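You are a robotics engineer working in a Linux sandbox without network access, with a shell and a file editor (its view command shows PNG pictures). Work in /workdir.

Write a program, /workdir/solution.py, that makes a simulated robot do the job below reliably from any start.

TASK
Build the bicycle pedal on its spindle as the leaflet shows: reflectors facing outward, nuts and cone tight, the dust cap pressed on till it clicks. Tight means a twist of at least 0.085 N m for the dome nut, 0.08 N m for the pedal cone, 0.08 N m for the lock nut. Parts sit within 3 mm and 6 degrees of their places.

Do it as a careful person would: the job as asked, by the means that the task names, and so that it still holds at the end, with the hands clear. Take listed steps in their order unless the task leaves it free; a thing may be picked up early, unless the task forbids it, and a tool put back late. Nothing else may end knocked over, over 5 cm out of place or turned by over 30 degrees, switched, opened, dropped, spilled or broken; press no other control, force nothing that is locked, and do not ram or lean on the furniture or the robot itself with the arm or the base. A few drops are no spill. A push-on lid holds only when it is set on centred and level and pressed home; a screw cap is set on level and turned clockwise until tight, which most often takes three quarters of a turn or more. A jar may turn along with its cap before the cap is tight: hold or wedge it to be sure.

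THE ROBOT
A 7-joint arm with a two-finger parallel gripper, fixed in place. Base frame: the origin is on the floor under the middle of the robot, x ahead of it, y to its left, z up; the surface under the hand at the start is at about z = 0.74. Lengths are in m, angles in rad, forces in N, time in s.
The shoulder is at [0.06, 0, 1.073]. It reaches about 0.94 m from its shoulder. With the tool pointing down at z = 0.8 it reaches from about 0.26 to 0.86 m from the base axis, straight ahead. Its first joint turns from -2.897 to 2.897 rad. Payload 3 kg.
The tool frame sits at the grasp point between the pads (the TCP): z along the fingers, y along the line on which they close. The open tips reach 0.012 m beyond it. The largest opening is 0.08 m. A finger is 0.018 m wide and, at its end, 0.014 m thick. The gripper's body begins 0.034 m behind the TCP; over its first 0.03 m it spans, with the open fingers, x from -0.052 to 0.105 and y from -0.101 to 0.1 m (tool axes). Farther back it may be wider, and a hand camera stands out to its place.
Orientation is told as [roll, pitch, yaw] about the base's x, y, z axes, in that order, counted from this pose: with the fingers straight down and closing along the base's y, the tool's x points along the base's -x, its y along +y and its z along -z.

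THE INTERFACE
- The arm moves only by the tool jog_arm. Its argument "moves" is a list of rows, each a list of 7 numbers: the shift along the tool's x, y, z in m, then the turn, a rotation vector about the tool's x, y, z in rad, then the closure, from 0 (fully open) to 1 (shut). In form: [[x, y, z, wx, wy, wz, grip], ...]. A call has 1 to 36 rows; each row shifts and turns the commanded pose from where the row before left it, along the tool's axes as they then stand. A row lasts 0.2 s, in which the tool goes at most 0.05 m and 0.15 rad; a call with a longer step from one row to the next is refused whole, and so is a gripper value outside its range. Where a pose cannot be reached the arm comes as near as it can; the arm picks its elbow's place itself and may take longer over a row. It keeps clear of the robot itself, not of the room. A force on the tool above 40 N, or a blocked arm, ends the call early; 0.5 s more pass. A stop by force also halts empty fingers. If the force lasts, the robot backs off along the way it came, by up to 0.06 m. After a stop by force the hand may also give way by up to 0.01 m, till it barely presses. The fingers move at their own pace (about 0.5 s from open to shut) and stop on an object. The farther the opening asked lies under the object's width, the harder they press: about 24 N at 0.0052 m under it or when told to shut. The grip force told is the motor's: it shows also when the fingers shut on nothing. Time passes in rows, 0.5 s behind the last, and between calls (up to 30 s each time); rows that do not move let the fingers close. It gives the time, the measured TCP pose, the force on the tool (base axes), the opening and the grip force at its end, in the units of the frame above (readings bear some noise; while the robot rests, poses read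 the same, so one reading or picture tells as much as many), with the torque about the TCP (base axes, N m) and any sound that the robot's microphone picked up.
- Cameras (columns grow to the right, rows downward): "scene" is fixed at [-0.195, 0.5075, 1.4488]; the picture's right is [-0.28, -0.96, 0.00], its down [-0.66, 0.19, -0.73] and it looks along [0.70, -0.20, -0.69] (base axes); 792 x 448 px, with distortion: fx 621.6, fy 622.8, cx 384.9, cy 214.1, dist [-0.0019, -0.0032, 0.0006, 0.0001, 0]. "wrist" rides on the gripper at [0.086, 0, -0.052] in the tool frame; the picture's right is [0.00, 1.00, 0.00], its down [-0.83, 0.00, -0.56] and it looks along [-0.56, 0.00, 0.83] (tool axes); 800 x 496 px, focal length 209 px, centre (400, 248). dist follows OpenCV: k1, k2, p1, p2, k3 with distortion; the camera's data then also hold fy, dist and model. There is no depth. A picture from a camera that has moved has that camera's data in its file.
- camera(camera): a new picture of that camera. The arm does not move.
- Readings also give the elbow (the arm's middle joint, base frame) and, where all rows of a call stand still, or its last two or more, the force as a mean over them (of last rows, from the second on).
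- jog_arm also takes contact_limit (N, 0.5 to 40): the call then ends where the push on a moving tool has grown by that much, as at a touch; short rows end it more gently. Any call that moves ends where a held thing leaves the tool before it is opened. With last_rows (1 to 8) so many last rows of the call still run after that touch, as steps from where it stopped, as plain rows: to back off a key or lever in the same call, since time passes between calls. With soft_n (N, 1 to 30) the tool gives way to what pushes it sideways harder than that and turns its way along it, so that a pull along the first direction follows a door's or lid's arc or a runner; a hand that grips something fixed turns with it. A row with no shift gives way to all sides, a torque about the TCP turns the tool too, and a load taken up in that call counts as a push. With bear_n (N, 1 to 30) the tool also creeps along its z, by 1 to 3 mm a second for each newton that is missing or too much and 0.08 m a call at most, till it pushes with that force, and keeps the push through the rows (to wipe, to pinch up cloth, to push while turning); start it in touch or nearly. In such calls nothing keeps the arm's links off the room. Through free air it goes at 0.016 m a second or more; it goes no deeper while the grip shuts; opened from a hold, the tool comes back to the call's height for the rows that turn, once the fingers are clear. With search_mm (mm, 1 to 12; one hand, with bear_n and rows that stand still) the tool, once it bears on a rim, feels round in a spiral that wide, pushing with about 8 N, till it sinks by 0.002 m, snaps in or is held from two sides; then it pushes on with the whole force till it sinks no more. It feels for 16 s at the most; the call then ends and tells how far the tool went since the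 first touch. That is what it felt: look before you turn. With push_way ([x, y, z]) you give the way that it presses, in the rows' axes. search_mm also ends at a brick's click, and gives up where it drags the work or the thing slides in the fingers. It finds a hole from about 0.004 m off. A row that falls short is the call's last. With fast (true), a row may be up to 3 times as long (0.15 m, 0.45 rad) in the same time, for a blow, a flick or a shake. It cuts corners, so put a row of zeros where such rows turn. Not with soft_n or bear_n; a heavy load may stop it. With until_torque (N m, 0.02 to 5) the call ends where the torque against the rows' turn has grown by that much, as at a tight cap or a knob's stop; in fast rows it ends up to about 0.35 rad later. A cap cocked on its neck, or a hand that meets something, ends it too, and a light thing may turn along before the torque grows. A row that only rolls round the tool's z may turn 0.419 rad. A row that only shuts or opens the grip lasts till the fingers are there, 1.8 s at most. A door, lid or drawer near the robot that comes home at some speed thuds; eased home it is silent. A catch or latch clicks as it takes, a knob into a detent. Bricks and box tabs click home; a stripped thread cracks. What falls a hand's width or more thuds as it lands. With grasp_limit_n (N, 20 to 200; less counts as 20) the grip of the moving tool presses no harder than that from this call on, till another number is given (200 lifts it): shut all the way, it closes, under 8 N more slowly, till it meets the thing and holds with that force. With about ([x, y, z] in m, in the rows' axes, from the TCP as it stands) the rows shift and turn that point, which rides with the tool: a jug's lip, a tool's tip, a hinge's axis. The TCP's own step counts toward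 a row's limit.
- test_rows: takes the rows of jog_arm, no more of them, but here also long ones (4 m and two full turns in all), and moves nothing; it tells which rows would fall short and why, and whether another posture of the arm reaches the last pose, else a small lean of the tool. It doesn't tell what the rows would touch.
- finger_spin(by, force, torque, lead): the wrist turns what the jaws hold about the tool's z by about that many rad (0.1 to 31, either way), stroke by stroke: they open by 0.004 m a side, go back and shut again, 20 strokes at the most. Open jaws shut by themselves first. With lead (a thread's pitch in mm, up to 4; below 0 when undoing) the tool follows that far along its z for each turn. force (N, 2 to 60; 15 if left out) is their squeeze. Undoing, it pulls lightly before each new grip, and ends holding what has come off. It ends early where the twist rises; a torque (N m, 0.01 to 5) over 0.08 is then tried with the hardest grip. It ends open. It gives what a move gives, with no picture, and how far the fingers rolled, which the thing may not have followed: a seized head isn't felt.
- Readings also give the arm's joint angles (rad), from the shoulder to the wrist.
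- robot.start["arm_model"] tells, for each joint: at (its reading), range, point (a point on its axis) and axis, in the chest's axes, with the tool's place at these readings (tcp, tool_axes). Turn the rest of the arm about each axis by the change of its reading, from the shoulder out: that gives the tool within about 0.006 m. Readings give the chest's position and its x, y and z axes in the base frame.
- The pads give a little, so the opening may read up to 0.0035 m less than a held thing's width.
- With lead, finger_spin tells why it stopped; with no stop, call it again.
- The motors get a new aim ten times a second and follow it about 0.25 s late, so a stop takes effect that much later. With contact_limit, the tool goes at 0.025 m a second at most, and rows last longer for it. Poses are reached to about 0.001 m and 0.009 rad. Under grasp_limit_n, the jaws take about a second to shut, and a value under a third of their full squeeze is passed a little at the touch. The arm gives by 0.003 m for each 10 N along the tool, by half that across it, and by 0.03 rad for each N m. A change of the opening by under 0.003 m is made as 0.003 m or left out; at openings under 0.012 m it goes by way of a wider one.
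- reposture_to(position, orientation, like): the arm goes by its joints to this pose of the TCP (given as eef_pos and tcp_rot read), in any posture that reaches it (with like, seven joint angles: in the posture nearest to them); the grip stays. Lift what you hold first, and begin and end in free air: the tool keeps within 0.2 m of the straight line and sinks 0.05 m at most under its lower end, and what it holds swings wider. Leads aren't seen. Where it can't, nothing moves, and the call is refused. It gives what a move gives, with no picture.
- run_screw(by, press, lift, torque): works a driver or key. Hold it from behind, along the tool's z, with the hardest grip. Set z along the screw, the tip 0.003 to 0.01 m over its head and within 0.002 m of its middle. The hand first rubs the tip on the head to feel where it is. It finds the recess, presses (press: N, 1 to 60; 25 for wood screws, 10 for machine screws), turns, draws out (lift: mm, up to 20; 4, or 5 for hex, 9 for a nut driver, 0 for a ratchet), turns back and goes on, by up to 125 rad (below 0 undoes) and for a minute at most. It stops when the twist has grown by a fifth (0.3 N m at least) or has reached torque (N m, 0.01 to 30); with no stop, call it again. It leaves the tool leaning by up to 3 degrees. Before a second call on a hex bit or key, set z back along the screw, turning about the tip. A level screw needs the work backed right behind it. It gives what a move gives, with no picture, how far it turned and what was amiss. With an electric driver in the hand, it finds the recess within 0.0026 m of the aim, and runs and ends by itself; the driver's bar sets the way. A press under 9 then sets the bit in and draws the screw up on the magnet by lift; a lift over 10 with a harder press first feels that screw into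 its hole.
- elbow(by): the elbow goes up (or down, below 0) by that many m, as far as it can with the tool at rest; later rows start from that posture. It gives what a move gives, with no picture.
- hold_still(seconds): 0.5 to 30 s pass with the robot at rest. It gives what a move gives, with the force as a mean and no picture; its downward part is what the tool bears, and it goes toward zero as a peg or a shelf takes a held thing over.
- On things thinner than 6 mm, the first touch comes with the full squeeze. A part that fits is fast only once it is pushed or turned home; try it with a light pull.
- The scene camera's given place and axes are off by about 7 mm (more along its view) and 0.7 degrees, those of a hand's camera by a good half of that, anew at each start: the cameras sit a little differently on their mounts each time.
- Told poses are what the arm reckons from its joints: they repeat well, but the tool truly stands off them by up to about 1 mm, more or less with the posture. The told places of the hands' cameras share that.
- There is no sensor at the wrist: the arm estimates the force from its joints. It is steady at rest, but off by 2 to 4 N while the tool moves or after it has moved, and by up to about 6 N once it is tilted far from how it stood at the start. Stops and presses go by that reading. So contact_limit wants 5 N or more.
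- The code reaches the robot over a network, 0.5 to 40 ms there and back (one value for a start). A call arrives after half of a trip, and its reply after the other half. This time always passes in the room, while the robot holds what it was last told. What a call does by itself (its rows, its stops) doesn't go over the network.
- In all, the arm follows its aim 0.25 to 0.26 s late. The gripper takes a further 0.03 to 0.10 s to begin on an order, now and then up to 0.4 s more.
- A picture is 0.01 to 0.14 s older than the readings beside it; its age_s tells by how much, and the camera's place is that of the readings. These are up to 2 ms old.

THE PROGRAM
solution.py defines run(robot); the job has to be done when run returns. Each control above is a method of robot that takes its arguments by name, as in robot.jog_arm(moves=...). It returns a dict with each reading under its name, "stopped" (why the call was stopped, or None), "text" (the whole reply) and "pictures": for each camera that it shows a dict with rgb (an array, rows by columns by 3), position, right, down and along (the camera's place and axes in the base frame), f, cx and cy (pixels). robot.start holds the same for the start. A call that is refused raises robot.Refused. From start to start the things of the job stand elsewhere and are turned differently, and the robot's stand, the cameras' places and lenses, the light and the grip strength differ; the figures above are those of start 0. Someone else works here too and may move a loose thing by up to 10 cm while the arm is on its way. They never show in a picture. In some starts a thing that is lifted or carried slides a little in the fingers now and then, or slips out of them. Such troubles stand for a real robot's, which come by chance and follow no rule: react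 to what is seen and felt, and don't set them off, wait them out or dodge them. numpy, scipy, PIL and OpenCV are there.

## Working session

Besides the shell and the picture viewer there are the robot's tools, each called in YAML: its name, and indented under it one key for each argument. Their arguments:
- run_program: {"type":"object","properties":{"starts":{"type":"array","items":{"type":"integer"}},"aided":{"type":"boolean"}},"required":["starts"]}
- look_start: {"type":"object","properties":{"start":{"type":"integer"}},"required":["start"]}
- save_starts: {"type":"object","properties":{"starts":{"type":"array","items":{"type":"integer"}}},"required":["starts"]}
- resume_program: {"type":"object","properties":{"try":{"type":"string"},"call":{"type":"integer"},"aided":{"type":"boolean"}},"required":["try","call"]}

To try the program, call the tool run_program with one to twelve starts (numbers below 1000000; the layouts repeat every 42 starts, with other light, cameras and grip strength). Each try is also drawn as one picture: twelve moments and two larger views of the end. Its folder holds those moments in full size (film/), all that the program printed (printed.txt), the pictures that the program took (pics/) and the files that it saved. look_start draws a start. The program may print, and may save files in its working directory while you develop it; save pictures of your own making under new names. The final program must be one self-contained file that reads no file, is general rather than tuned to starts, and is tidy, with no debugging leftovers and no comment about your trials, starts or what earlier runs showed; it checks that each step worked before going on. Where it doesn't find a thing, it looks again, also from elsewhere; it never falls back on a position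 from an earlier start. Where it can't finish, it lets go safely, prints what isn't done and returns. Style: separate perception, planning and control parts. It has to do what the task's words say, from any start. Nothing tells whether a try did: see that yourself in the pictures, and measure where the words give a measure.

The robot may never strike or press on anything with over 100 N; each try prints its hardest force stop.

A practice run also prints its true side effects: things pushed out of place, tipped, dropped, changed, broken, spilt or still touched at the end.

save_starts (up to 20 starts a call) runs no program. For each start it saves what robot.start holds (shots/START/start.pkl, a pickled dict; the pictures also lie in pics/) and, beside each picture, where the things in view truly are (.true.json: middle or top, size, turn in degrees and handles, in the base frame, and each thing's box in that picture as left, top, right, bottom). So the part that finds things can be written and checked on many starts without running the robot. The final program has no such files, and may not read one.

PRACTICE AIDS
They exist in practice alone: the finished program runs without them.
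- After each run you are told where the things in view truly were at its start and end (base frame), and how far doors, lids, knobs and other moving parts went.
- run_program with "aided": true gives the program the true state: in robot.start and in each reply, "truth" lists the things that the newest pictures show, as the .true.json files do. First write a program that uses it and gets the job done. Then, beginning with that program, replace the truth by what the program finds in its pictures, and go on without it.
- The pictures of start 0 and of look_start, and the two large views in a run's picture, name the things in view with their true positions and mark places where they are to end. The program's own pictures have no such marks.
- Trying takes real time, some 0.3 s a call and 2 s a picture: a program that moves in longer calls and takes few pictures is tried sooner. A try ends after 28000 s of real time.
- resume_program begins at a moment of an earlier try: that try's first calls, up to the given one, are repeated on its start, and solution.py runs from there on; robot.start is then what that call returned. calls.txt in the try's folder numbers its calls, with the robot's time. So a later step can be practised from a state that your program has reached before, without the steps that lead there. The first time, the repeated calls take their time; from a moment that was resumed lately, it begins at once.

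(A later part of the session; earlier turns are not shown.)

```bash
cd /workdir && cat src/g_job.py
```

```text
# ======================================================================================
# The leaflet's steps
# ======================================================================================

STROKE = pi / 3
ALONG = (0, pi)
FRAME_Z, TREAD_Z, PLATE_Z = 38.5, 3.1, 71.0


@dataclass(eq=False)
class Step:
    name: str
    kind: Kind
    seat: np.ndarray        # where the part belongs, counted from its carrier
    carrier: "Step"         # the step whose part takes it; None for the stand
    entry: float            # how far over its seat the part first meets the spindle, a rod or the slot
    stop: float             # how far over its seat it is let go, or meets its thread
    headings: tuple = ()    # for a part that is round or a nut: those of the hand that keep clear of the rest
    pitch: float = 0.0      # of its thread
    twist: float = 0.0      # N m to which it is tightened
    part: Part = None
    attempts: int = 0
    fast: bool = False      # the nut has been tightened, or the cap pressed home


def leaflet_steps():
    sides, turning = (turn(), turn(z=pi)), tuple(heading + STROKE / 2 for heading in ALONG)
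    frame = Step("frame", FRAME_KIND, shift(z=FRAME_Z), None, 104.5, 0)
    treads = [Step("tread", TREAD_KIND, side @ shift(ROD_X, 0, TREAD_Z), frame, 80, 0) for side in sides]
    return [
        Step("lower ball race", RACE_KIND, shift(z=36.5), None, 106.5, 75.5, ALL_ROUND),
        frame,
        *treads,
        *(Step("reflector", REFLECTOR_KIND, shift(9.7, 0, 8), tread, 60, 19) for tread in treads),
        Step("end plate", PLATE_KIND, shift(z=PLATE_Z), frame, 33.5, 0),
        *(Step("dome nut", DOME_KIND, side @ shift(ROD_X, 0, PLATE_Z + 4), frame, 8, 5.5, turning, 0.8, 0.1)
          for side in sides),
        Step("upper ball race", RACE_KIND, shift(z=117.8), None, 25.2, 5, (-0.4, 0, 0.4, pi - 0.4, pi, pi + 0.4)),
        Step("cone", CONE_KIND, shift(z=123.1), None, 20, 4.5, turning, 1.0, 0.12),
        Step("lock nut", LOCK_NUT_KIND, shift(z=133.1), None, 10, 7, ALL_ROUND, 1.0, 0.15),
        Step("dust cap", CAP_KIND, shift(z=75.4), frame, 35, 3.5, ALL_ROUND),
    ]


class Assembly:
    """Builds the pedal."""

    def __init__(self, shop):
        self.shop, self.arm = shop, shop.arm
        self.to_do, self.done = leaflet_steps(), []

    @property
    def frame(self):
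        return next(part for part in self.shop.parts if part.kind is FRAME_KIND)

    @property
    def treads(self):
        return [step for step in self.done if step.kind is TREAD_KIND]

    def seat_of(self, step):
        return (self.shop.stand if step.carrier is None else step.carrier.part.pose) @ step.seat

    def best_seat(self, step, hold):
        """Of the equivalent poses of a part in its seat, the one that suits the arm best with this hold; and its cost."""
        seat, options = self.seat_of(step), []
        if step.headings:
            spins = np.array(step.headings) - heading_of(inv(hold))
        else:
            spins = np.arange(0, 2 * pi - 0.01, step.kind.period)
        for spin in spins:
            tool = seat @ turn(z=spin) @ inv(hold)
            tools = [tool, tool @ turn(z=STROKE)] if step.pitch else [tool]
            if all(reachable(tool, 0) for tool in tools):
                options.append((max(map(twist_cost, tools)), seat @ turn(z=spin)))
        return min(options, key=lambda option: option[0], default=(np.inf, None))[::-1]

    # ---- Checking ----

    def inspect(self, count=2):
        """Views of the pedal from that many sides. The frame has some play, and what it carries goes with it."""
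        shop, tools = self.shop, []
        hang = max([0] + [carry(hold, shape.skeleton)[:, 2].max() for shape, hold in shop.load()])
        for heading in np.arange(12) * pi / 6:
            tool = drawn_in(shop.stand @ tool_pose((0, 0, max(172, 160 + hang)), heading) @ shift(x=-15))
            if reachable(tool) and heading % pi > 0.1 and (count > 2 or heading % (pi / 2) > 0.1):
                tools.append(tool)
        tools.sort(key=twist_of)
        now = twist_of(self.arm.aim)
        spans = [tools[first:first + 3 * count - 2:3] for first in range(len(tools))]
        spans = [span for span in spans if len(span) == max(map(len, spans))]
        chosen = min((way for span in spans for way in (span, span[::-1])), key=lambda way: abs(twist_of(way[0]) - now))
        views = [shop.look_from(tool) for tool in chosen]
        for top in [step for step in self.done if step.kind in (FRAME_KIND, PLATE_KIND)][-1:]:
            over = top.seat if top.carrier else np.eye(4)
            pose = fit_pose(top.kind.shape, self.frame.pose @ over, views, FRAME_PLAY, FINE, shop.screens(top.part))
            self.carry_along(self.frame, pose @ inv(over))
            note(' frame', ps(inv(self.shop.stand) @ self.frame.pose))  #D
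        for step in self.treads:
            self.measure(step, views)
        return views

    def carry_along(self, part, pose):
        """Gives a part on the pedal a new pose, and those that it carries with it."""
        for step in self.done:
            if step.carrier and step.carrier.part is part:
                self.carry_along(step.part, pose @ inv(part.pose) @ step.part.pose)
        part.pose = pose

    def measure(self, step, views):
        """Takes the pose of a part on the pedal anew. Returns whether it is seen there."""
        part, seat = step.part, self.seat_of(step)
        pose, score = fit_seated(part.kind, seat, views, self.shop.screens(part))
        note(' seen', step.name, ps(inv(seat) @ pose), '%.2f' % score)  #D
        if score > SEATED:
            self.carry_along(part, pose)
        return score > SEATED

    def offset(self, step):
        return inv(self.seat_of(step)) @ step.part.pose

    def review(self, step):
        """Looks at the pedal. Returns whether the step's part is on it; if it should be but is not, it is lost."""
        shop, part = self.shop, step.part
        views = self.inspect(3 if step.kind in (FRAME_KIND, TREAD_KIND) else 2)
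        if shop.held is part or norm((part.pose - shop.stand)[:2, 3]) > 50:
            return False
        part.lost = not (self.measure(step, views) or self.measure(step, self.inspect(4)))
        return not part.lost

    def is_home(self, step):
        """Pictures tell heights only roughly, so a part that stays where it is when worked on is given more leeway."""
        offset = self.offset(step)
        if (step.pitch or step.kind is CAP_KIND) and not step.fast:
            return False
        return norm(offset[:3, 3]) < min(1.1 + 0.5 * step.attempts, 2.8) and tilt_of(offset) < 0.07

    def askew(self, step):
        return abs(yaw_of(self.offset(step)))

    # ---- Fitting ----

    def line_up(self, goal):
        """Brings the held part to a pose, always by the same short way so that the joints' play repeats."""
        arm, hold = self.arm, self.shop.hold
        tool = goal @ inv(hold)
        run_in = carry(turn(z=bearing_of(goal[:3, 3])), [0, 2, 4])
        for _ in range(4):
            arm.move(shift(*run_in) @ tool, tool, tool, sync=False)
            miss = (goal - arm.measured @ hold)[:2, 3]
            if norm(miss) < 0.2:
                break
            tool = shift(*miss) @ tool
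        note('  line', miss.round(2))  #D
        return tool

    def lower(self, tool, seat, step):
        """Lowers the held part till its stop or till it sticks, slowly where it may; returns how far over its seat."""
        left = (self.arm.measured @ self.shop.hold - seat)[2, 3]
        while True:
            levels = [left]
            while levels[-1] > step.stop - 1:
                delicate = levels[-1] > step.entry - 5 or levels[-1] < step.stop + 9
                levels.append(levels[-1] - (1.2 if delicate else 3.5))
            self.arm.move(*(shift(z=level) @ tool for level in (*levels[1:-1], step.stop - 1)), contact_limit=7)
            before, left = left, (self.arm.measured @ self.shop.hold - seat)[2, 3]
            note('  lowered to', (self.arm.measured @ self.shop.hold - seat)[:3, 3].round(2), self.arm.force, bool(self.arm.reading['stopped']))  #D
            if left < step.stop + 1.2 or before - left < 1.2:
                return left

    def insert(self, step):
        """Threads the held part on as far as its stop; where it sticks, it is lifted a little and tried aside."""
        shop = self.shop
        seat, left = self.best_seat(step, shop.hold)[0], step.entry
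        if seat is None:
            shop.put_down()
            raise Setback(f"the {step.name} cannot be fitted as it was held")
        shop.travel(shift(z=step.entry + 10) @ seat @ inv(shop.hold))
        shop.check_hold()
        tag(step.name + ' hover')  #D
        for hop in hops(step.kind):
            rise = left + 1.5
            tool = shift(z=-rise) @ self.line_up(shift(z=rise) @ seat @ hop)
            if self.lower(tool, seat, step) > step.stop + 1.2:
                shop.check_hold()
            left = (self.arm.measured @ shop.hold - seat)[2, 3]
            if left < step.stop + 1.2:
                return
        raise Setback(f"the {step.name} sticks {left:.0f} mm over its seat")

    def feel_for_thread(self, step):
        """A nut that is upside down, which may not show, slides past the thread when it is pushed on."""
        arm, shop = self.arm, self.shop
        start = arm.aim
        arm.move(shift(z=2 - step.stop) @ start, shift(z=1 - step.stop) @ start, stride=1.2, contact_limit=7)
        note('  felt', (arm.measured @ shop.hold - self.seat_of(step))[:3, 3].round(1), arm.force)  #D
        if (arm.measured @ shop.hold - self.seat_of(step))[2, 3] < 0.4 * step.stop:
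            shop.hold, step.part.pose = overturned(step.kind, shop.hold), overturned(step.kind, step.part.pose)
            raise Setback(f"the {step.name} is upside down")
        arm.move(start, sync=False)

    def fit(self, step):
        """Puts the held part on the pedal and lets go of it; a nut is screwed down, and the cap pressed on."""
        step.fast = False
        self.insert(step)
        if step.kind is CAP_KIND:
            step.fast = self.arm.press(shift(z=-step.stop) @ self.arm.aim, 28)
        if step.kind in (CONE_KIND, LOCK_NUT_KIND):
            self.feel_for_thread(step)
        if step.pitch:
            self.arm.roll(STROKE)
        self.shop.release(8)
        if step.pitch:
            self.screw_down(step, step.stop)

    def hand_at(self, step, place):
        """A pose of the hand, fingers down, with the TCP at a place that is counted from the step's seat."""
        return self.best_seat(step, inv(tool_pose(place, 0)))[0] @ tool_pose(place, 0)

    def approach(self, tool, gap):
        """Lowers the hand, opened that wide, to a pose on the pedal."""
        self.shop.rise(TABLE_Z + 172)
        self.arm.jaws(gap)
        self.shop.travel(shift(z=max(20, TABLE_Z + 172 - tool[2, 3])) @ tool)

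    def screw_down(self, step, rise):
        """Runs a nut down from that far over its seat, the last turns with an eye on the twist, and tightens it."""
        arm, start = self.arm, self.hand_at(step, (0, 0, TIP + 2.3))
        arm.go(start)
        arm.strokes(round((rise / step.pitch - 1.7) * 2 * pi / STROKE), STROKE, start)
        stroke = partial(arm.spin, start, by=STROKE, lead=step.pitch)
        for _ in range(20):
            if stroke(torque=step.twist):
                stroke(torque=1.4 * step.twist)
                step.fast = stroke(torque=step.twist)
            if step.fast or arm.gap < step.kind.width + 3:
                return

    def square_up(self, step):
        """Takes a tread by its outer end and turns it into line. The frame goes along first, as far as its pegs let it."""
        error = yaw_of(self.offset(step))
        play = wrap(yaw_of(self.frame.pose) - yaw_of(self.shop.stand), pi) + np.sign(error) * 0.04
        goal = self.frame.pose @ turn(z=-play) @ step.seat
        grip = min((tool_pose((16, 0, 61.5), heading) for heading in ALONG),
                   key=lambda grip: (not reachable(goal @ grip, 0), twist_cost(goal @ grip)))
        start = self.seat_of(step) @ turn(z=error) @ grip
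        self.approach(start, 44)
        self.arm.reach_down(start)
        self.arm.jaws(0)
        self.arm.move(goal @ grip, goal @ grip, sweep=0.03, sync=False)
        self.arm.jaws(36)

    def mend(self, step):
        """Works on a part that is on the pedal, but not home."""
        shop, kind = self.shop, step.kind
        rise = self.offset(step)[2, 3]
        note(' MEND', step.name, '%.1f' % rise)  #D
        if step.pitch:
            start = self.hand_at(step, (0, 0, TIP + 2.3))
            self.approach(start, kind.width + 8)
            self.arm.reach_down(start)
            self.screw_down(step, min(rise, step.stop))
        elif kind in (CAP_KIND, REFLECTOR_KIND):
            top = self.hand_at(step, (4 * (kind is REFLECTOR_KIND), 0, kind.shape.skeleton[:, 2].max() + TIP))
            self.approach(shift(z=rise) @ top, 0)
            self.arm.go(shift(z=rise + 8) @ top)
            self.arm.press(top, 36 if kind is CAP_KIND else 6)
            step.fast = True
        else:
            tool = step.part.pose @ inv(self.seat_of(step)) @ self.hand_at(step, (0, 0, kind.grip_height))
            self.approach(tool, kind.width + 12)
            shop.grip(step.part, Grasp(tool, kind.width))
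            self.fit(step)

    def attempt(self, step):
        """Takes a step up from whatever state the last attempt has left, and checks the outcome."""
        shop = self.shop
        step.attempts += 1
        on_pedal = step.attempts > 1 and self.review(step)
        if not (on_pedal and self.is_home(step)):
            if on_pedal:
                self.mend(step)
            else:
                shop.fetch(step.part)
                self.fit(step)
            shop.rise(TABLE_Z + 172)
            if not (self.review(step) and self.is_home(step)):
                raise Setback(f"the {step.name} is not in its place")

    def straighten(self, tolerance):
        """The treads can turn on their rods while the other parts are fitted."""
        for _ in range(4):
            worst = max(self.treads, key=self.askew, default=None)
            if worst is None or self.askew(worst) < tolerance:
                return
            note(' SQUARE %.1f' % np.degrees(self.askew(worst)))  #D
            self.square_up(worst)
            self.inspect()

    def choose_part(self, step):
        """Of the parts that are left for a step, the nearest of those that can be taken as they rest."""
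        def trouble(part):
            return part.lost, not any(fitting_grasps(part, self.shop.room(part))), norm(part.pose[:2, 3])

        parts = [part for part in self.shop.parts if part.kind is step.kind and not part.fitted]
        for part in parts:
            part.use_cost = lambda hold: self.best_seat(step, hold)[1]
        return min(parts, key=trouble)

    def build(self):
        shop = self.shop
        while self.to_do:
            step = self.to_do[0]
            note('STEP', step.name)  #D
            shop.persist(partial(self.straighten, 0.04 if step.kind is CAP_KIND else 0.15))
            step.part = self.choose_part(step)
            inject(self, step)  #D
            shop.persist(partial(self.attempt, step))
            step.part.fitted = True
            self.done.append(self.to_do.pop(0))

    def faults(self):
        return ([f"the {step.name} is not fitted" for step in self.to_do]
                + [f"a tread stands {np.degrees(self.askew(step)):.0f} degrees askew"
                   for step in self.treads if self.askew(step) > np.radians(6)])


def run(robot):
    robot = Spy(robot)  #D
    shop = Workshop(Arm(robot))
    robot.arm = shop.arm  #D
    assembly = Assembly(shop)
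    try:
        shop.persist(shop.survey, 3)
        shop.clear_the_way()
        assembly.build()
    except Unfinished as reason:
        print(f"Stopped, as {reason}.")
    finally:  #D
        dump()  #D
    shop.withdraw()
    faults = assembly.faults()
    print(f"Not done: {'; '.join(faults)}." if faults else "The pedal is built.")
```

```bash
cd /workdir && cat src/d_planning.py; cat dev.py
```

```text
# ======================================================================================
# Planning
# ======================================================================================

UPPER_ARM, FOREARM, HAND_LENGTH, WRIST_OFFSET = 326.6, 392.8, 207.0, 88.0
TWIST_RANGE, LEAST_BEND, MOST_LEAN = (-2.0, 3.55), -0.25, 1.0
SPARE_GAP = 14.0
CRUISE = 98.0
LOOKOUT_Z = 1065.0


def outward_of(tool):
    """The direction away from the shoulder and across the fingers, in the tool frame."""
    way = (tool[:3, 3] - SHOULDER) @ tool[:3, :2]
    return way / norm(way)


def wrist_of(tool):
    return carry(tool, [*(-WRIST_OFFSET * outward_of(tool)), -HAND_LENGTH])


def reach_left(tool):
    return UPPER_ARM + FOREARM - norm(wrist_of(tool) - SHOULDER)


def forearm_of(wrist):
    """The direction from the wrist to the elbow, with the elbow up."""
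    span = min(norm(SHOULDER - wrist), UPPER_ARM + FOREARM)
    way = (SHOULDER - wrist) / norm(SHOULDER - wrist)
    up = np.array([0, 0, 1]) - way[2] * way
    cosine = (FOREARM ** 2 - UPPER_ARM ** 2 + span ** 2) / (2 * span * FOREARM)
    return cosine * way + np.sqrt(max(1 - cosine ** 2, 0)) * up / norm(up)


def reachable(tool, spare=4.0):
    x, y = outward_of(tool)
    twists = twist_of(tool), twist_of(tool) + wrap(np.arctan2(-y, -x) - twist_of(tool))
    forearm = -forearm_of(wrist_of(tool)) @ tool[:3, :3]
    return (reach_left(tool) >= spare and norm(tool[:2, 3]) > 290
            and np.arctan2(forearm[:2] @ [x, y], forearm[2]) > LEAST_BEND
            and TWIST_RANGE[0] <= min(twists) and max(twists) <= TWIST_RANGE[1])


def drawn_in(tool, spare=8.0):
    """The pose, brought toward the shoulder as far as the arm's length demands."""
    inward = upright(0, 0, 0, bearing_of(tool[:3, 3]))[:3, 0] * -2
    while reach_left(tool) < spare:
        tool = shift(*inward) @ tool
    return tool


def arm_balls(tool):
    """Centres and radii of balls that fill the wrist and the forearm, whose motor and bar lie on the left."""
    wrist, outward = wrist_of(tool), tool[:3, :2] @ outward_of(tool)
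    left, back = np.cross(outward, tool[:3, 2]), forearm_of(wrist)
    balls = [(carry(tool, [0, 0, -z]), 48) for z in (125, 160, 200, 245)]
    balls += [(wrist + 44 * outward, 50), (wrist, 50), (wrist + 42 * left, 54), (wrist + 84 * left, 54)]
    balls += [(wrist + 80 * left + along * back, 42) for along in (45, 85, 125, 165)]
    balls += [(wrist + along * back, 62) for along in (200, 245, 290, 340, 390)]
    return tuple(map(np.array, zip(*balls)))


def gap_between(shape, pose, other, other_pose):
    apart = norm(carry(pose, shape.middle) - carry(other_pose, other.middle)) - shape.radius - other.radius
    if apart > 25:
        return apart
    relative = inv(other_pose) @ pose
    return min(other.distance(carry(relative, shape.skeleton)).min(),
               shape.distance(carry(inv(relative), other.skeleton)).min())


def clearances(tool, gap, obstacles, load=()):
    """How far the hand's body and the arm stay from the table, and the hand, arm and load from each obstacle.

    The very fingertips are left out, as they have to come near whatever a part rests on.
    """
    bodies = [(hand_shape(round(gap), TIP - 3), tool), (CAMERA_HOUSING, tool)]
    bodies += [(shape, tool @ hold) for shape, hold in load]
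    centres, radii = arm_balls(tool)
    found = [min(carry(tool, HAND_BODY)[:, 2].min(), (centres[:, 2] - radii).min()) - TABLE_Z]
    for shape, pose in obstacles:
        links = (shape.distance(carry(inv(pose), centres)) - radii).min()
        found.append(min(links, *(gap_between(*body, shape, pose) for body in bodies)))
    return np.array(found)


def crowding(distances, wanted=15.0):
    """A cost that grows as obstacles come nearer than wanted, and steeply once they touch."""
    return np.sum((1 - distances / wanted).clip(min=0) ** 2) + 10 * np.sum((2.5 - distances).clip(min=0))


def ranked(options, extra_cost, limit):
    """(cost, option) pairs under a limit, the cheapest first, once extra_cost, which is slow to find, is added."""
    heap = [(cost, index, False, option) for index, (cost, option) in enumerate(options)]
    heapify(heap)
    while heap and heap[0][0] < limit:
        cost, index, complete, option = heappop(heap)
        if complete:
            yield cost, option
        else:
            heappush(heap, (cost + extra_cost(option), index, True, option))


def twist_cost(tool):
    return 0.3 * ((twist_of(tool) - TWIST_MIDDLE) / TWIST_SPAN) ** 4


def lean_cost(lean):
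    return abs(lean) + 2 * lean ** 2


def between(start, goal, share):
    swivel = swivel_between(start, goal)
    spin = rotvec(inv(start) @ turn(z=-swivel) @ goal)
    return nudged(start, share * np.r_[(goal - start)[:3, 3], 0, 0, swivel]) @ turn(*(share * spin))


def path_length(start, goal, stride, sweep):
    """Into how many steps of at most stride and sweep the way between two poses divides."""
    swivel = swivel_between(start, goal)
    spin = norm(rotvec(inv(start) @ turn(z=-swivel) @ goal))
    return max(1, int(np.ceil(max(norm((goal - start)[:3, 3]) / stride, (abs(swivel) + spin) / sweep) - 1e-6)))


def route(start, goal, gap, obstacles, load=()):
    """Waypoints up, across and down to the goal, at the lowest height that clears everything."""
    best, most = None, -np.inf
    hang = max([TIP] + [-carry(goal @ hold, shape.skeleton)[:, 2].min() + goal[2, 3] for shape, hold in load])
    lowest = max(start[2, 3], goal[2, 3], TABLE_Z + CRUISE + hang)
    for height in [*np.arange(lowest, 1130, 25), max(lowest, 1130)]:
        a, b = (drawn_in(shift(z=height - pose[2, 3]) @ pose, min(8, reach_left(pose))) for pose in (start, goal))
        count, spare = path_length(a, b, 20, 0.2), min(4, reach_left(a), reach_left(b))
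        across, room = [drawn_in(between(a, b, share), spare) for share in np.arange(count + 1) / count], np.inf
        for tool in across:
            room = min(room, clearances(tool, gap, obstacles, load).min())
            if room < most:
                break
        if room > most:
            best, most = across, room
        if most > 18:
            break
    straight = all(reach_left(between(best[0], best[-1], share)) > 0 for share in (0.25, 0.5, 0.75))
    return [best[0], *(() if straight else best[1:-1:3]), best[-1], goal]


def tipped_outward(tool, angle):
    """The pose with the fingertips swung away from the shoulder, about the TCP."""
    bearing = bearing_of(tool[:3, 3])
    return nudged(tool, np.r_[0, 0, 0, angle * np.sin(bearing), -angle * np.cos(bearing), 0])


def within_reach(place, heading):
    """The pose, fingers down, that comes nearest to a place."""
    return drawn_in(tool_pose(place * np.r_[[max(1, 330 / norm(place[:2]))] * 2, 1], heading))


def lookout(place, aside=0.0):
    """A pose high over everything, from which a place and its surroundings are seen."""
    bearing = bearing_of(place)
    return within_reach(carry(upright(*place[:2], LOOKOUT_Z, bearing), [-60, aside, 0]), bearing)


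def viewpoints(place, twist, gap, obstacles):
    """Free poses with that twist that point at a place on the table, the closest first."""
    aimed = tool_pose(on_table(place), bearing_of(place) + twist)
    for distance, lean in product((130, 190, 260), (0, 0.15, 0.3, 0.45, 0.6, -0.3)):
        tool = tipped_outward(aimed, lean) @ shift(z=-distance)
        if reachable(tool, 15) and norm(tool[:2, 3]) > 350 and clearances(tool, gap, obstacles).min() > 22:
            yield tool


@dataclass
class Grasp:
    tool: np.ndarray
    width: float
    spare: float = SPARE_GAP

    @property
    def gap(self):
        return min(self.width + self.spare, OPEN)


def fingertips(tool, gap):
    return carry(tool, [[x, side * (gap / 2 + y), TIP] for side in SIDES for x in (-9, 0, 9) for y in (-3, 5, 14)])


class Room:
    """What there is round the hand: known obstacles, evidence of where the table is bare, and grasps that failed."""

    def __init__(self, obstacles, evidence, failed=()):
        self.obstacles, self.evidence, self.failed = obstacles, evidence, failed

    def ground(self, points):
        return on_ground(points, self.obstacles)

    def cost(self, grasp):
        if clearances(grasp.tool, grasp.gap, ())[0] < 0:
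            return np.inf
        tool, below = grasp.tool, self.ground(fingertips(grasp.tool, grasp.gap))
        low = fingertips(tool, grasp.gap)[:, 2].min() < TABLE_Z + 15
        unknown = low * np.mean((1 - self.evidence.ever("table", below[None])[0]) * (below[:, 2] == TABLE_Z))
        sight = carry(tool, [*PAD[[9, 95, 99]], CAMERA_MOUNT[:3, 3]])
        hidden = sum(shape.hides(*np.split(carry(inv(pose), sight), [3]), 3).mean() for shape, pose in self.obstacles)
        tried = sum(norm((tool - other)[:3, 3]) < 8 and norm(rotvec(inv(other) @ tool)) < 0.4 for other in self.failed)
        return crowding(clearances(tool, grasp.gap, self.obstacles)) + 4 * unknown + 2 * hidden + 4 * tried

    def free_spots(self, near):
        """Bare places on the table, well away from everything, at three distances from the robot; with their costs."""
        points = grid(on_table(SHOULDER), 850, 10)
        bare = 10 * cv2.distanceTransform((self.evidence.ever("table", points) > 0.5).astype(np.uint8), cv2.DIST_L2, 3)
        apart = np.min([shape.distance(carry(inv(pose), points + [0, 0, 5])) for shape, pose in self.obstacles], axis=0)
        cost = 3 * (80 - bare).clip(min=0) + (130 - apart).clip(min=0) + 0.1 * norm(points - near, axis=-1)
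        spots = []
        for radius in (480, 590, 690):
            ring = abs(norm(points[..., :2], axis=-1) - radius) < 45
            spots.append((cost[ring].min() / 50, points[ring][cost[ring].argmin()]))
        return [(cost - min(cost for cost, _ in spots), spot) for cost, spot in spots]


def fitting_options(part, pose, floor=TABLE_Z):
    """Grasps of a part that stands in this pose, in holds that suit its fitting; each with its cost."""
    kind = part.kind
    height = max(kind.grip_height, floor + TIP + 0.8 - pose[2, 3])
    for heading in kind.headings if tilt_of(pose) < 0.1 else ():
        straight = pose @ tool_pose((0, 0, height), heading)
        for slant in np.arange(0, kind.slant + 1e-6, 0.017):
            tool = tipped_outward(straight, slant)
            if reachable(tool):
                cost = twist_cost(tool) + 5 * slant + 20 * abs(tool[2, 1]) + part.use_cost(inv(straight) @ pose)
                yield cost, Grasp(tool, kind.width)
                break


def fitting_grasps(part, room):
    """Those that there is room for, the best first."""
    floor = min(room.ground(part.pose[None, :3, 3])[0, 2], part.pose[2, 3] + 1)
    return (grasp for _, grasp in ranked(fitting_options(part, part.pose, floor), room.cost, 10))


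def erecting_grasps(kind, pose):
    """Grasps near a part's top with the jaws level and across its bore, so that leaning the hand rights it."""
    height = kind.shape.skeleton[:, 2].max()
    level = max(height / 2, height - 11)
    point = carry(pose, [0, 0, level if tilt_of(pose) < 2.4 else height - level])
    floor = max(TABLE_Z, lowest(kind.shape, pose) - 10)
    for heading, width in kind.grips:
        across = pose[:3, :3] @ [-np.sin(heading), np.cos(heading), 0]
        for lean in np.radians(np.arange(-55, 51, 5)) if abs(across[2]) < 0.13 else ():
            tool_at_zero = tool_pose((0, 0, 0), np.arctan2(-across[0], across[1]), lean)
            pad = carry(tool_at_zero, PAD)
            z = max(point[2] - pad[:, 2].mean(), floor + 0.8 - pad[:, 2].min())
            touching = pad[abs(pad[:, 2] + z - point[2]) < 3].mean(0)
            for aside in (0, -4, 4):
                tool = shift(*(point - touching + aside * np.cross(across, [0, 0, 1]))[:2], z) @ tool_at_zero
                yield 0.05 * abs(width - kind.width) + abs(aside) / 4 + lean_cost(lean), Grasp(tool, width)


def rescuing_grasps(kind, pose, room):
    """Any grasps with level jaws that hold a part, however it rests."""
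    shape = kind.shape
    extent = np.ptp(shape.skeleton, axis=0)
    half = extent * (np.arange(3) == extent.argmax()) / 2
    axis = max(pose[:2, :3].T, key=norm)
    for along, heading, lean in product((0, -0.7, 0.7) if shape.radius > 18 else (0,), ALL_ROUND, (0, 0.3, -0.3, 0.6)):
        point = carry(pose, shape.middle + along * half)
        tool = tool_pose(point, np.arctan2(axis[1], axis[0]) + heading, lean) @ shift(z=-3)
        width, aside, cost = pinch(shape, inv(tool) @ pose)
        for spare in (SPARE_GAP, 6) if 0 < width < 66 else ():
            tips = fingertips(tool @ shift(y=aside), width + spare)
            raised = shift(z=max(0, (room.ground(tips) - tips)[:, 2].max() + 0.8)) @ tool
            width, aside, cost = pinch(shape, inv(raised) @ pose)
            grasp = Grasp(raised @ shift(y=aside), width, spare)
            if cost < 9 and gap_between(hand_shape(round(grasp.gap)), grasp.tool, shape, pose) > 1.5:
                yield 2 + cost + abs(along) + lean_cost(lean) + 1.5 * (spare < SPARE_GAP), grasp


def landing_stances(kind, pose, hold):
    """(cost, lean, height) of the hand that leave a part upright, an overturned one on its side, or any as it rested."""
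    level, options = lean_of(hold[:3, 2]), [(10, lean_of((pose @ inv(hold))[2, :3]))]
    if abs(hold[1, 2]) < max(0.14, kind.steadiness / 2):
        on_its_head = tilt_of(pose) > 2.4
        level -= np.sign(level) * pi / 2 * on_its_head
        for short in np.unique(np.array([0, 0.5, 1]) * min(kind.steadiness, abs(level)) * (not on_its_head)):
            options.append((2 * short / kind.steadiness, level - np.sign(level) * short))
    for cost, lean in options:
        tool = tool_pose((0, 0, 0), 0, lean)
        foot, tips = lowest(kind.shape, tool @ hold), carry(tool, PAD)[:, 2].min() - 0.5
        if abs(lean) < MOST_LEAN and carry(tool, HAND_BODY)[:, 2].min() > min(foot, tips) + 2:
            yield cost + lean_cost(lean) + max(foot - tips, 0), lean, -min(foot, tips)


def least_landing_cost(kind, pose, grasp):
    return min(landing_stances(kind, pose, inv(grasp.tool) @ pose), default=(np.inf,))[0]


def prospect(part, pose, room):
    """The extra cost of going on with a part from this pose."""
    kind = part.kind
    if tilt_of(pose) < 0.6:
        standing = upright(*on_table(pose[:3, 3]), yaw_of(pose))
        return min((cost for cost, _ in fitting_options(part, standing)), default=np.inf) if kind.period > pi else 0
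    options = [(cost + least_landing_cost(kind, pose, grasp), grasp) for cost, grasp in erecting_grasps(kind, pose)]
    ways = ranked(options, lambda grasp: room.cost(grasp) if reachable(grasp.tool, 20) else np.inf, 8)
    return max(0, next(ways, (10,))[0] - 5)


def landings(part, hold, width, spots, room):
    """(cost, tool pose) pairs that leave a held part at one of the spots, the best first."""
    options, stances = [], landing_stances(part.kind, part.pose, hold)
    for (cost, lean, height), (spot_cost, spot), twist in product(stances, spots, np.arange(12) * pi / 6):
        tool = tool_pose(spot + [0, 0, height], bearing_of(spot) + twist, lean)
        if reachable(tool, 15):
            inward = max(0, -np.cos(twist) * np.sin(lean))
            options.append((cost + spot_cost + twist_cost(tool) + inward, tool))
    return ranked(options, lambda tool: room.cost(Grasp(tool, width)) + prospect(part, tool @ hold, room), 30)


def moving_grasps(part, spots, room):
    """Grasps to bring a part that is too far away, hemmed in or not upright to one of the spots, the best first."""
    def further_cost(grasp):
        ways = landings(part, inv(grasp.tool) @ pose, grasp.width, spots, room)
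        return next(ways, (np.inf,))[0] - least_landing_cost(kind, pose, grasp)

    kind, pose = part.kind, part.pose
    options = [(cost + twist_cost(grasp.tool) + least_landing_cost(kind, pose, grasp), grasp)
               for cost, grasp in chain(erecting_grasps(kind, pose), rescuing_grasps(kind, pose, room))
               if reachable(grasp.tool)]
    free = ranked(options, lambda grasp: room.cost(grasp) + 0.2 * (reach_left(grasp.tool) < 10), 40)
    for batch in iter(lambda: list(islice(free, 8)), []):
        yield from (grasp for _, grasp in ranked(batch, further_cost, 45))


def raking_strokes(part, hold, room):
    """Poses between which the foot of a tread in this hold pushes a part to where the hand can take it."""
    def further_cost(stroke):
        way = (stroke[1] - stroke[0])[:3, 3]
        cost = max(crowding(clearances(shift(*share * way) @ stroke[0], 24, room.obstacles, [(TREAD, hold)]), 10)
                   for share in np.linspace(0, 1, 6))
        pushed = replace(part, pose=shift(*0.9 * way) @ part.pose)
        free = cost < 3 and all(gap_between(shape, pushed.pose, *thing) > 25 for thing in room.obstacles)
        return cost if free and any(moving_grasps(pushed, spots, room)) else np.inf

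    shape, options = part.kind.shape, []
    place = on_table(carry(part.pose, shape.middle))
    spots = room.free_spots(place)
    for swerve, lean, face in product(np.arange(-4, 5) * 0.4, np.arange(0.1, 0.7, 0.08), QUARTERS):
        heading = bearing_of(place) + pi + swerve
        way = carry(turn(z=heading), [1, 0, 0])
        tool = tipped_outward(tool_pose(place, heading + face), lean)
        tool = shift(*(place - (tool @ hold)[:3, 3])[:2], TABLE_Z + 2 - lowest(TREAD, tool @ hold)) @ tool
        while gap_between(TREAD, tool @ hold, shape, part.pose) < 5:
            tool = shift(*-3 * way) @ tool
        stroke = tool, shift(*100 * way) @ tool
        if all(map(reachable, stroke)) and lowest(shape, part.pose) < TABLE_Z + 2:
            options.append((abs(swerve) + lean + twist_cost(tool), stroke))
    return (stroke for _, stroke in ranked(options, further_cost, 8))


def hops(kind):
    """Offsets from its seat at which a part is tried, one after the other."""
    yield np.eye(4)
    for size in (0.7, 1.4, 2.1):
        if kind in (FRAME_KIND, PLATE_KIND):
            yield from (turn(z=side * size * 0.035) for side in SIDES)
        yield from (shift(x, y) for x, y in polygon(size, 4 if size < 1 else 6))

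# ---- development helpers ----
import pickle,time
T0=time.time()
SHOTS=[]; LOG=open('log.txt','w')
class Spy:
    def __init__(s,robot): s.r=robot; s.start=robot.start; s.Refused=robot.Refused; s.last=robot.start; s.n=0
    def __getattr__(s,name):
        def call(**kw):
            d=getattr(s.r,name)(**kw); s.n+=1
            if name=='camera':
                p=dict(d['pictures'][kw['camera']]); p['tag']=str(s.n); p['cam']=kw['camera']; p['read']={k:v for k,v in s.last.items() if k not in('pictures','truth')}; p['truth']=d.get('truth'); p['mount']=s.arm.mount; del p['rgb']; SHOTS.append(p)
                LOG.write('%d camera %s shot %d\n'%(s.n,kw['camera'],len(SHOTS)-1))
            else:
                if 'eef_pos' in d: s.last=d
                LOG.write('%d r%.0f %s %s %s\n'%(s.n,time.time()-T0,name,{k:(len(v) if k=='moves' else v) for k,v in kw.items()},brief(d)))
            LOG.flush(); return d
        return call
def brief(d):
    if 'eef_pos' not in d: return d['text']
    x={k:v for k,v in d.items() if k not in ('stopped','text','time','eef_pos','tcp_rot','wrist_force','moment','finger_gap','grasp_force','joint angles','elbow',"joints allow a turn about the tool's z of",'chest position','chest axes','pictures','truth','mean force','arm_model')}
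    return 't%.0f %s %s F%s M%s g%.1f/%.0f %s'%(d['time'],np.round(np.array(d['eef_pos'])*1000,1),d['tcp_rot'],d['wrist_force'],d['moment'],d['finger_gap']*1000,d['grasp_force'],'q%.2f '%d['joint angles'][2]+str(x).replace('; the commanded pose now lies on the row\'s line, as far along as the tool got','').replace('the force on the tool changed by as much as was asked','touch') if x else 'q%.2f'%d['joint angles'][2])
def dump(): pickle.dump(SHOTS,open('shots.pkl','wb'))
def tag(t): SHOTS[-1]['tag']=t
def ps(T): return '(%.2f %.2f %.2f yaw %.1f tilt %.1f %.1f)'%(*T[:3,3],np.degrees(yaw_of(T)),np.degrees(T[0,2]),np.degrees(T[1,2]))

def note(*a): LOG.write('# '+' '.join(map(str,a))+'\n'); LOG.flush()
D=np.radians
cv2.setNumThreads(1)
DROPS=0
def inject(asm,step):
    """practice only: let go of the part somewhere early on its way"""
    shop,arm=asm.shop,asm.arm
    rng=np.random.default_rng(int(abs(shop.stand[0,3]))*100+len(asm.done))
    if rng.random()>DROPS*(1.3 if step.kind.tall else .8)/13: return
    def travel(goal):
        if not (shop.held is step.part and norm((goal-shop.stand)[:2,3])<60): return Workshop.travel(shop,goal)
        del shop.travel
        rows,poses=arm.rows_to(route(arm.aim,goal,arm.gap,shop.obstacles(),shop.load()),40,.14)
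        k=int(rng.integers(0,min(12,max(1,len(rows)-3)))); rows=[[0.]*6+[1.]]*2+rows[:k+2]
        rows=[r[:6]+[1-(arm.gap+12)/OPEN if i>=k else 1.] for i,r in enumerate(rows)]
        arm.reading=arm.call('jog_arm',moves=rows); arm.aim=arm.measured; arm.jaws(0)
        note('INJECTED',step.name,k,arm.aim[:3,3].round()); raise Dropped
    shop.travel=travel
```

```bash
cd /workdir && cat src/b_fitting.py; cat tmp/lib2.py tmp/tr.py
```

```text
# ======================================================================================
# Perception
# ======================================================================================

class View:
    """A picture with its camera. For the hand camera, also the tool's pose and the jaws' opening."""

    def __init__(self, picture, mount=None, gap=None):
        self.image = np.ascontiguousarray(picture["rgb"], np.uint8)
        self.focal = np.array([picture["f"], picture.get("fy", picture["f"])])
        self.centre = np.array([picture["cx"], picture["cy"]]) - 0.5
        axes = np.array([picture["right"], picture["down"], picture["along"]]).T
        self.camera = make_pose(axes, 1000 * np.asarray(picture["position"]))
        self.hand = []
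        if mount is not None:
            self.tool = self.camera @ inv(CAMERA_MOUNT)
            self.camera = self.tool @ mount
            self.hand = [(hand_shape(round(gap)), self.tool)]

    @property
    def eye(self):
        return self.camera[:3, 3]

    def project(self, points):
        local = (points - self.eye) @ self.camera[:3, :3]
        return local[..., :2] / local[..., 2:].clip(min=1e-3) * self.focal + self.centre

    def frames(self, pixels, border=3):
        return ((pixels >= border) & (pixels < np.array(self.image.shape[1::-1]) - 1 - border)).all(-1)

    def blocked(self, points, things):
        hidden = np.zeros(len(points), bool)
        for shape, pose in [*self.hand, *things]:
            back = inv(pose)
            hidden |= shape.hides(carry(back, points), carry(back, self.eye), grow=0.5)
        return hidden

    def silhouettes(self, things):
        """The picture's mask of the hand and the things."""
        mask = np.zeros(self.image.shape[:2], np.uint8)
        for shape, pose in [*self.hand, *things]:
            for points in shape.wireframes:
                points = carry(pose, points)
                points = points[(points - self.eye) @ self.camera[:3, 2] > 2]
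                if len(points) > 2:
                    cv2.fillConvexPoly(mask, cv2.convexHull(self.project(points).round().astype(np.int32)), 1)
        return cv2.dilate(mask, np.ones((5, 5)))

    def model_edges(self, shape, pose, things=()):
        """The edge points of a shape that this view can show, their pixels and the edges' normals there."""
        eye = carry(inv(pose), self.eye)
        local, tangents = shape.edges(eye)
        points = carry(pose, local)
        pixels = self.project(points)
        along = self.project(carry(pose, local + 0.1 * tangents)) - pixels
        normals = along[:, ::-1] * [1, -1] / norm(along, axis=1, keepdims=True).clip(min=1e-9)
        shown = self.frames(pixels) & ~shape.hides(local, eye) & ~self.blocked(points, things)
        return points[shown], pixels[shown], normals[shown]

    def nearest_edges(self, pixels, normals, reach):
        """How far along each normal the picture has an edge, and how distinct that is (0 to 1)."""
        steps = np.arange(-reach - 2, reach + 2.01, 0.25)
        sideways = normals[:, ::-1] * [-1, 1]
        profile = 0
        for offset in (-0.8, 0, 0.8):
            places = (pixels + offset * sideways)[:, None] + steps[:, None] * normals[:, None]
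            profile += cv2.remap(self.image, places.astype(np.float32), None, cv2.INTER_CUBIC,
                                 borderMode=cv2.BORDER_REPLICATE) / np.float32(3)
        slope = 4 * norm(gaussian_filter1d(profile, 2.0, axis=1, order=1), axis=2)
        before, middle, after, steps = slope[:, :-2], slope[:, 1:-1], slope[:, 2:], steps[1:-1]
        peaks = (middle >= before) & (middle > after) & (middle > 3) & (abs(steps) <= reach)
        merit = peaks * np.sqrt(middle) * np.exp(-0.72 * (steps / reach) ** 2)
        best = np.arange(len(pixels)), merit.argmax(1)
        a, b, c = before[best], middle[best], after[best]
        offsets = steps[best[1]] + 0.125 * (a - c) / np.minimum(a - 2 * b + c, -1e-6)
        return offsets.clip(-reach, reach), peaks[best] * b ** 2 / (b ** 2 + 100)


def nudged(pose, step):
    """The pose shifted along, and turned about, the base's axes at its own origin."""
    return shift(*(pose[:3, 3] + step[:3])) @ turn(*step[3:]) @ shift(*-pose[:3, 3]) @ pose


def edge_equations(view, shape, pose, things, reach):
    """Edge misses in pixels, their weights, and their derivatives by the shape's and the camera's pose."""
    points, pixels, normals = view.model_edges(shape, pose, things)
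    if len(points) == 0:
        return np.zeros(0), np.zeros(0), np.zeros((0, 12))
    misses, weights = view.nearest_edges(pixels, normals, reach)
    local = carry(inv(view.camera), points)
    across = normals * view.focal / local[:, 2:]
    by_local = np.c_[across, -(across * local[:, :2]).sum(1) / local[:, 2]]
    by_point = by_local @ view.camera[:3, :3].T
    return misses, weights, np.c_[by_point, np.cross(points - pose[:3, 3], by_point),
                                  -by_local, -np.cross(local, by_local)]


def robust_step(misses, weights, slopes, reach, sigma, so_far):
    """The parameter step that best explains the edge misses, held back by a prior of the given spread."""
    step = np.zeros(len(sigma))
    for _ in range(5):
        trust = weights / (1 + ((misses - slopes @ step) / (reach / 4)) ** 2) / (reach / 2) ** 2
        normal = (slopes.T * trust) @ slopes + np.diag(sigma ** -2.0)
        step = np.linalg.solve(normal, (slopes.T * trust) @ misses - so_far / sigma ** 2)
    return step


ON_TABLE = np.array([20, 20, 0.02, 1e-5, 1e-5, 0.5])
ROUND_ABOUT = np.c_[np.r_[polygon(2, 6), polygon(4, 12)], np.zeros(18)]
FINE, COARSE = (2.5, 2, 1.5, 1.5), (6, 5, 4, 3, 2.5, 2, 1.5, 1.5)


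def fit_pose(shape, guess, views, sigma=ON_TABLE, reaches=FINE, things=(), axes=np.eye(3), pivot=np.eye(4)):
    """Pulls a shape's edges onto those of the pictures.

    sigma is the guess's spread along axes, and about axes through the shape's own point pivot.
    """
    basis = np.kron(np.eye(2), axes)
    total = np.zeros(6)
    for reach in (*reaches, None):
        pose = nudged(guess @ pivot, basis @ total) @ inv(pivot)
        if reach is None:
            return pose
        misses, weights, slopes = map(np.concatenate, zip(*(edge_equations(v, shape, pose, things, reach)
                                                            for v in views)))
        slopes[:, 3:6] -= np.cross((pose @ pivot - pose)[:3, 3], slopes[:, :3])
        total += robust_step(misses, weights, slopes[:, :6] @ basis, reach, np.asarray(sigma, float), total)


def agreement(shape, pose, views, things=()):
    """The share of a shape's edges that the pictures show where they should be (0 to 1)."""
    misses, weights, _ = map(np.concatenate, zip(*(edge_equations(v, shape, pose, things, 1.5) for v in views)))
    return np.sum(np.sqrt(weights) * np.exp(-(misses / 0.8) ** 2)) / max(len(misses), 25)


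def best_of(results):
    return max(results, key=lambda result: result[-1], default=(None, 0.0))


def best_fit(shape, guesses, views, sigma, things=(), restarts=(), bonus=lambda pose: 0, **how):
    """The pose that agrees best, a bonus counted in, and its agreement.

    A fit may catch on a neighbouring edge, so the best ones are begun anew, shifted by each of the restarts.
    """
    def fitted(guess, reaches):
        pose = fit_pose(shape, guess, views, sigma, reaches, things, **how)
        return pose, agreement(shape, pose, views, things) + bonus(pose)

    def leaders(count):
        return [pose for pose, _ in sorted(results, key=lambda result: -result[1])[:count]]

    results = [fitted(guess, reaches) for guess in guesses for reaches in ((5, 3.5, 2.5), (2.5, 2))]
    results += [fitted(shift(*restart) @ pose, (2.5, 2)) for pose in leaders(2) for restart in restarts]
    pose, merit = best_of(fitted(pose, FINE) for pose in leaders(4))
    return pose, merit - bonus(pose)


def fit_mount(stand, mount, views, reaches, swing):
    """Pulls the stand's pose and the hand camera's mount onto the views; returns both, and their agreement."""
    sigma = np.array([20, 20, 0.02, 1e-5, 1e-5, 0.5, 10, 10, 10, swing, swing, swing])
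    total = np.zeros(12)
    for reach in (*reaches, None):
        pose, true_mount = nudged(stand, total[:6]), mount @ shift(*total[6:9]) @ turn(*total[9:])
        for view in views:
            view.camera = view.tool @ true_mount
        if reach is None:
            return pose, true_mount, agreement(STAND, pose, views)
        misses, weights, slopes = map(np.concatenate, zip(*(edge_equations(v, STAND, pose, (), reach)
                                                            for v in views)))
        total += robust_step(misses, weights, slopes, reach, sigma, total)


def calibrate(stand, near, far):
    """Finds the stand's pose and the hand camera's true mount together, from views round the stand and from afar."""
    guesses = [CAMERA_MOUNT @ shift(x, y, z) for x in (-4, 0, 4) for y in (-4, 0, 4) for z in (-7, 0, 7)]
    rough = sorted((fit_mount(stand, mount, near, (5, 4, 3, 2.5), 3e-4) for mount in guesses), key=lambda r: -r[2])
    stand, mount, _ = best_of(fit_mount(*result[:2], near, (3, 2.5, 2, 1.5), 0.002) for result in rough[:4])
    return fit_mount(stand, mount, near + far, (2.5, 2, 2, 1.5, 1.5, 1.5), 0.01)
exec(open('/workdir/tmp/lib.py').read())
def world(run):
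    L=open(rundir(run)+'/log.txt').read(); S=shots(run)
    stand=unps(re.search(r'# stand (\(.*?\))',L)[1]); m=re.search(r'# tray (\(.*?\)) leaflet (\(.*?\))',L); tray,leaf=unps(m[1]),unps(m[2])
    n=len(re.findall('camera wrist',L[:L.index('# stand')])); mount=S[n]['mount']
    views=[view(p,mount) for p in S[n-10:n]]
    return stand,tray,leaf,views,S
def drops(kinds=None):
    out=[]
    for d in sorted(glob.glob('/workdir/runs/030_*')):
        run=d.split('/')[-1]
        for l in open(d+'/log.txt'):
            m=re.match(r'# DROP (.*?) shots (\d+) (\d+) from (\[.*?\]) (.*)',l)
            if m and (not kinds or m[1] in kinds):
                t=eval(m[5])
                if t['centre'][2]>.7: out.append((run,KINDS[m[1]],int(m[2]),int(m[3]),t))
    return out
def crop(v,c,r,size=200):
    px=v.project(c[None])[0]; h=max(8,int(r*v.focal[0]/((c-v.eye)@v.camera[:3,2])))
    im=cv2.getRectSubPix(v.image[...,::-1].copy(),(2*h,2*h),tuple(map(float,px)))
    return cv2.rotate(cv2.resize((255*(im/255)**.7).astype(np.uint8),(size,size),interpolation=cv2.INTER_CUBIC),cv2.ROTATE_180)
exec(open('/workdir/tmp/lib.py').read())
# tr.py run name [first last]: truth track of a thing
S=shots(sys.argv[1]); last=None; a,b=(int(sys.argv[3]),int(sys.argv[4])) if len(sys.argv)>3 else (0,9999)
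seen={}
for i,p in enumerate(S):
    for t in p['truth'] or []:
        if sys.argv[2] in t['name'] and a<=i<=b:
            key=tuple(np.round(np.array(t['centre'])*1000).astype(int).tolist())
            if not any(norm(np.array(key)-k)<2.5 and abs(t['tilt']-tt)<3 for k,tt in seen.items()):
                seen[key]=t['tilt']; print(i,'t%.0f'%p['read']['time'],p['tag'][-7:],key,'tilt',t['tilt'],'yaw',t['yaw'],end=' | ')
print()
```

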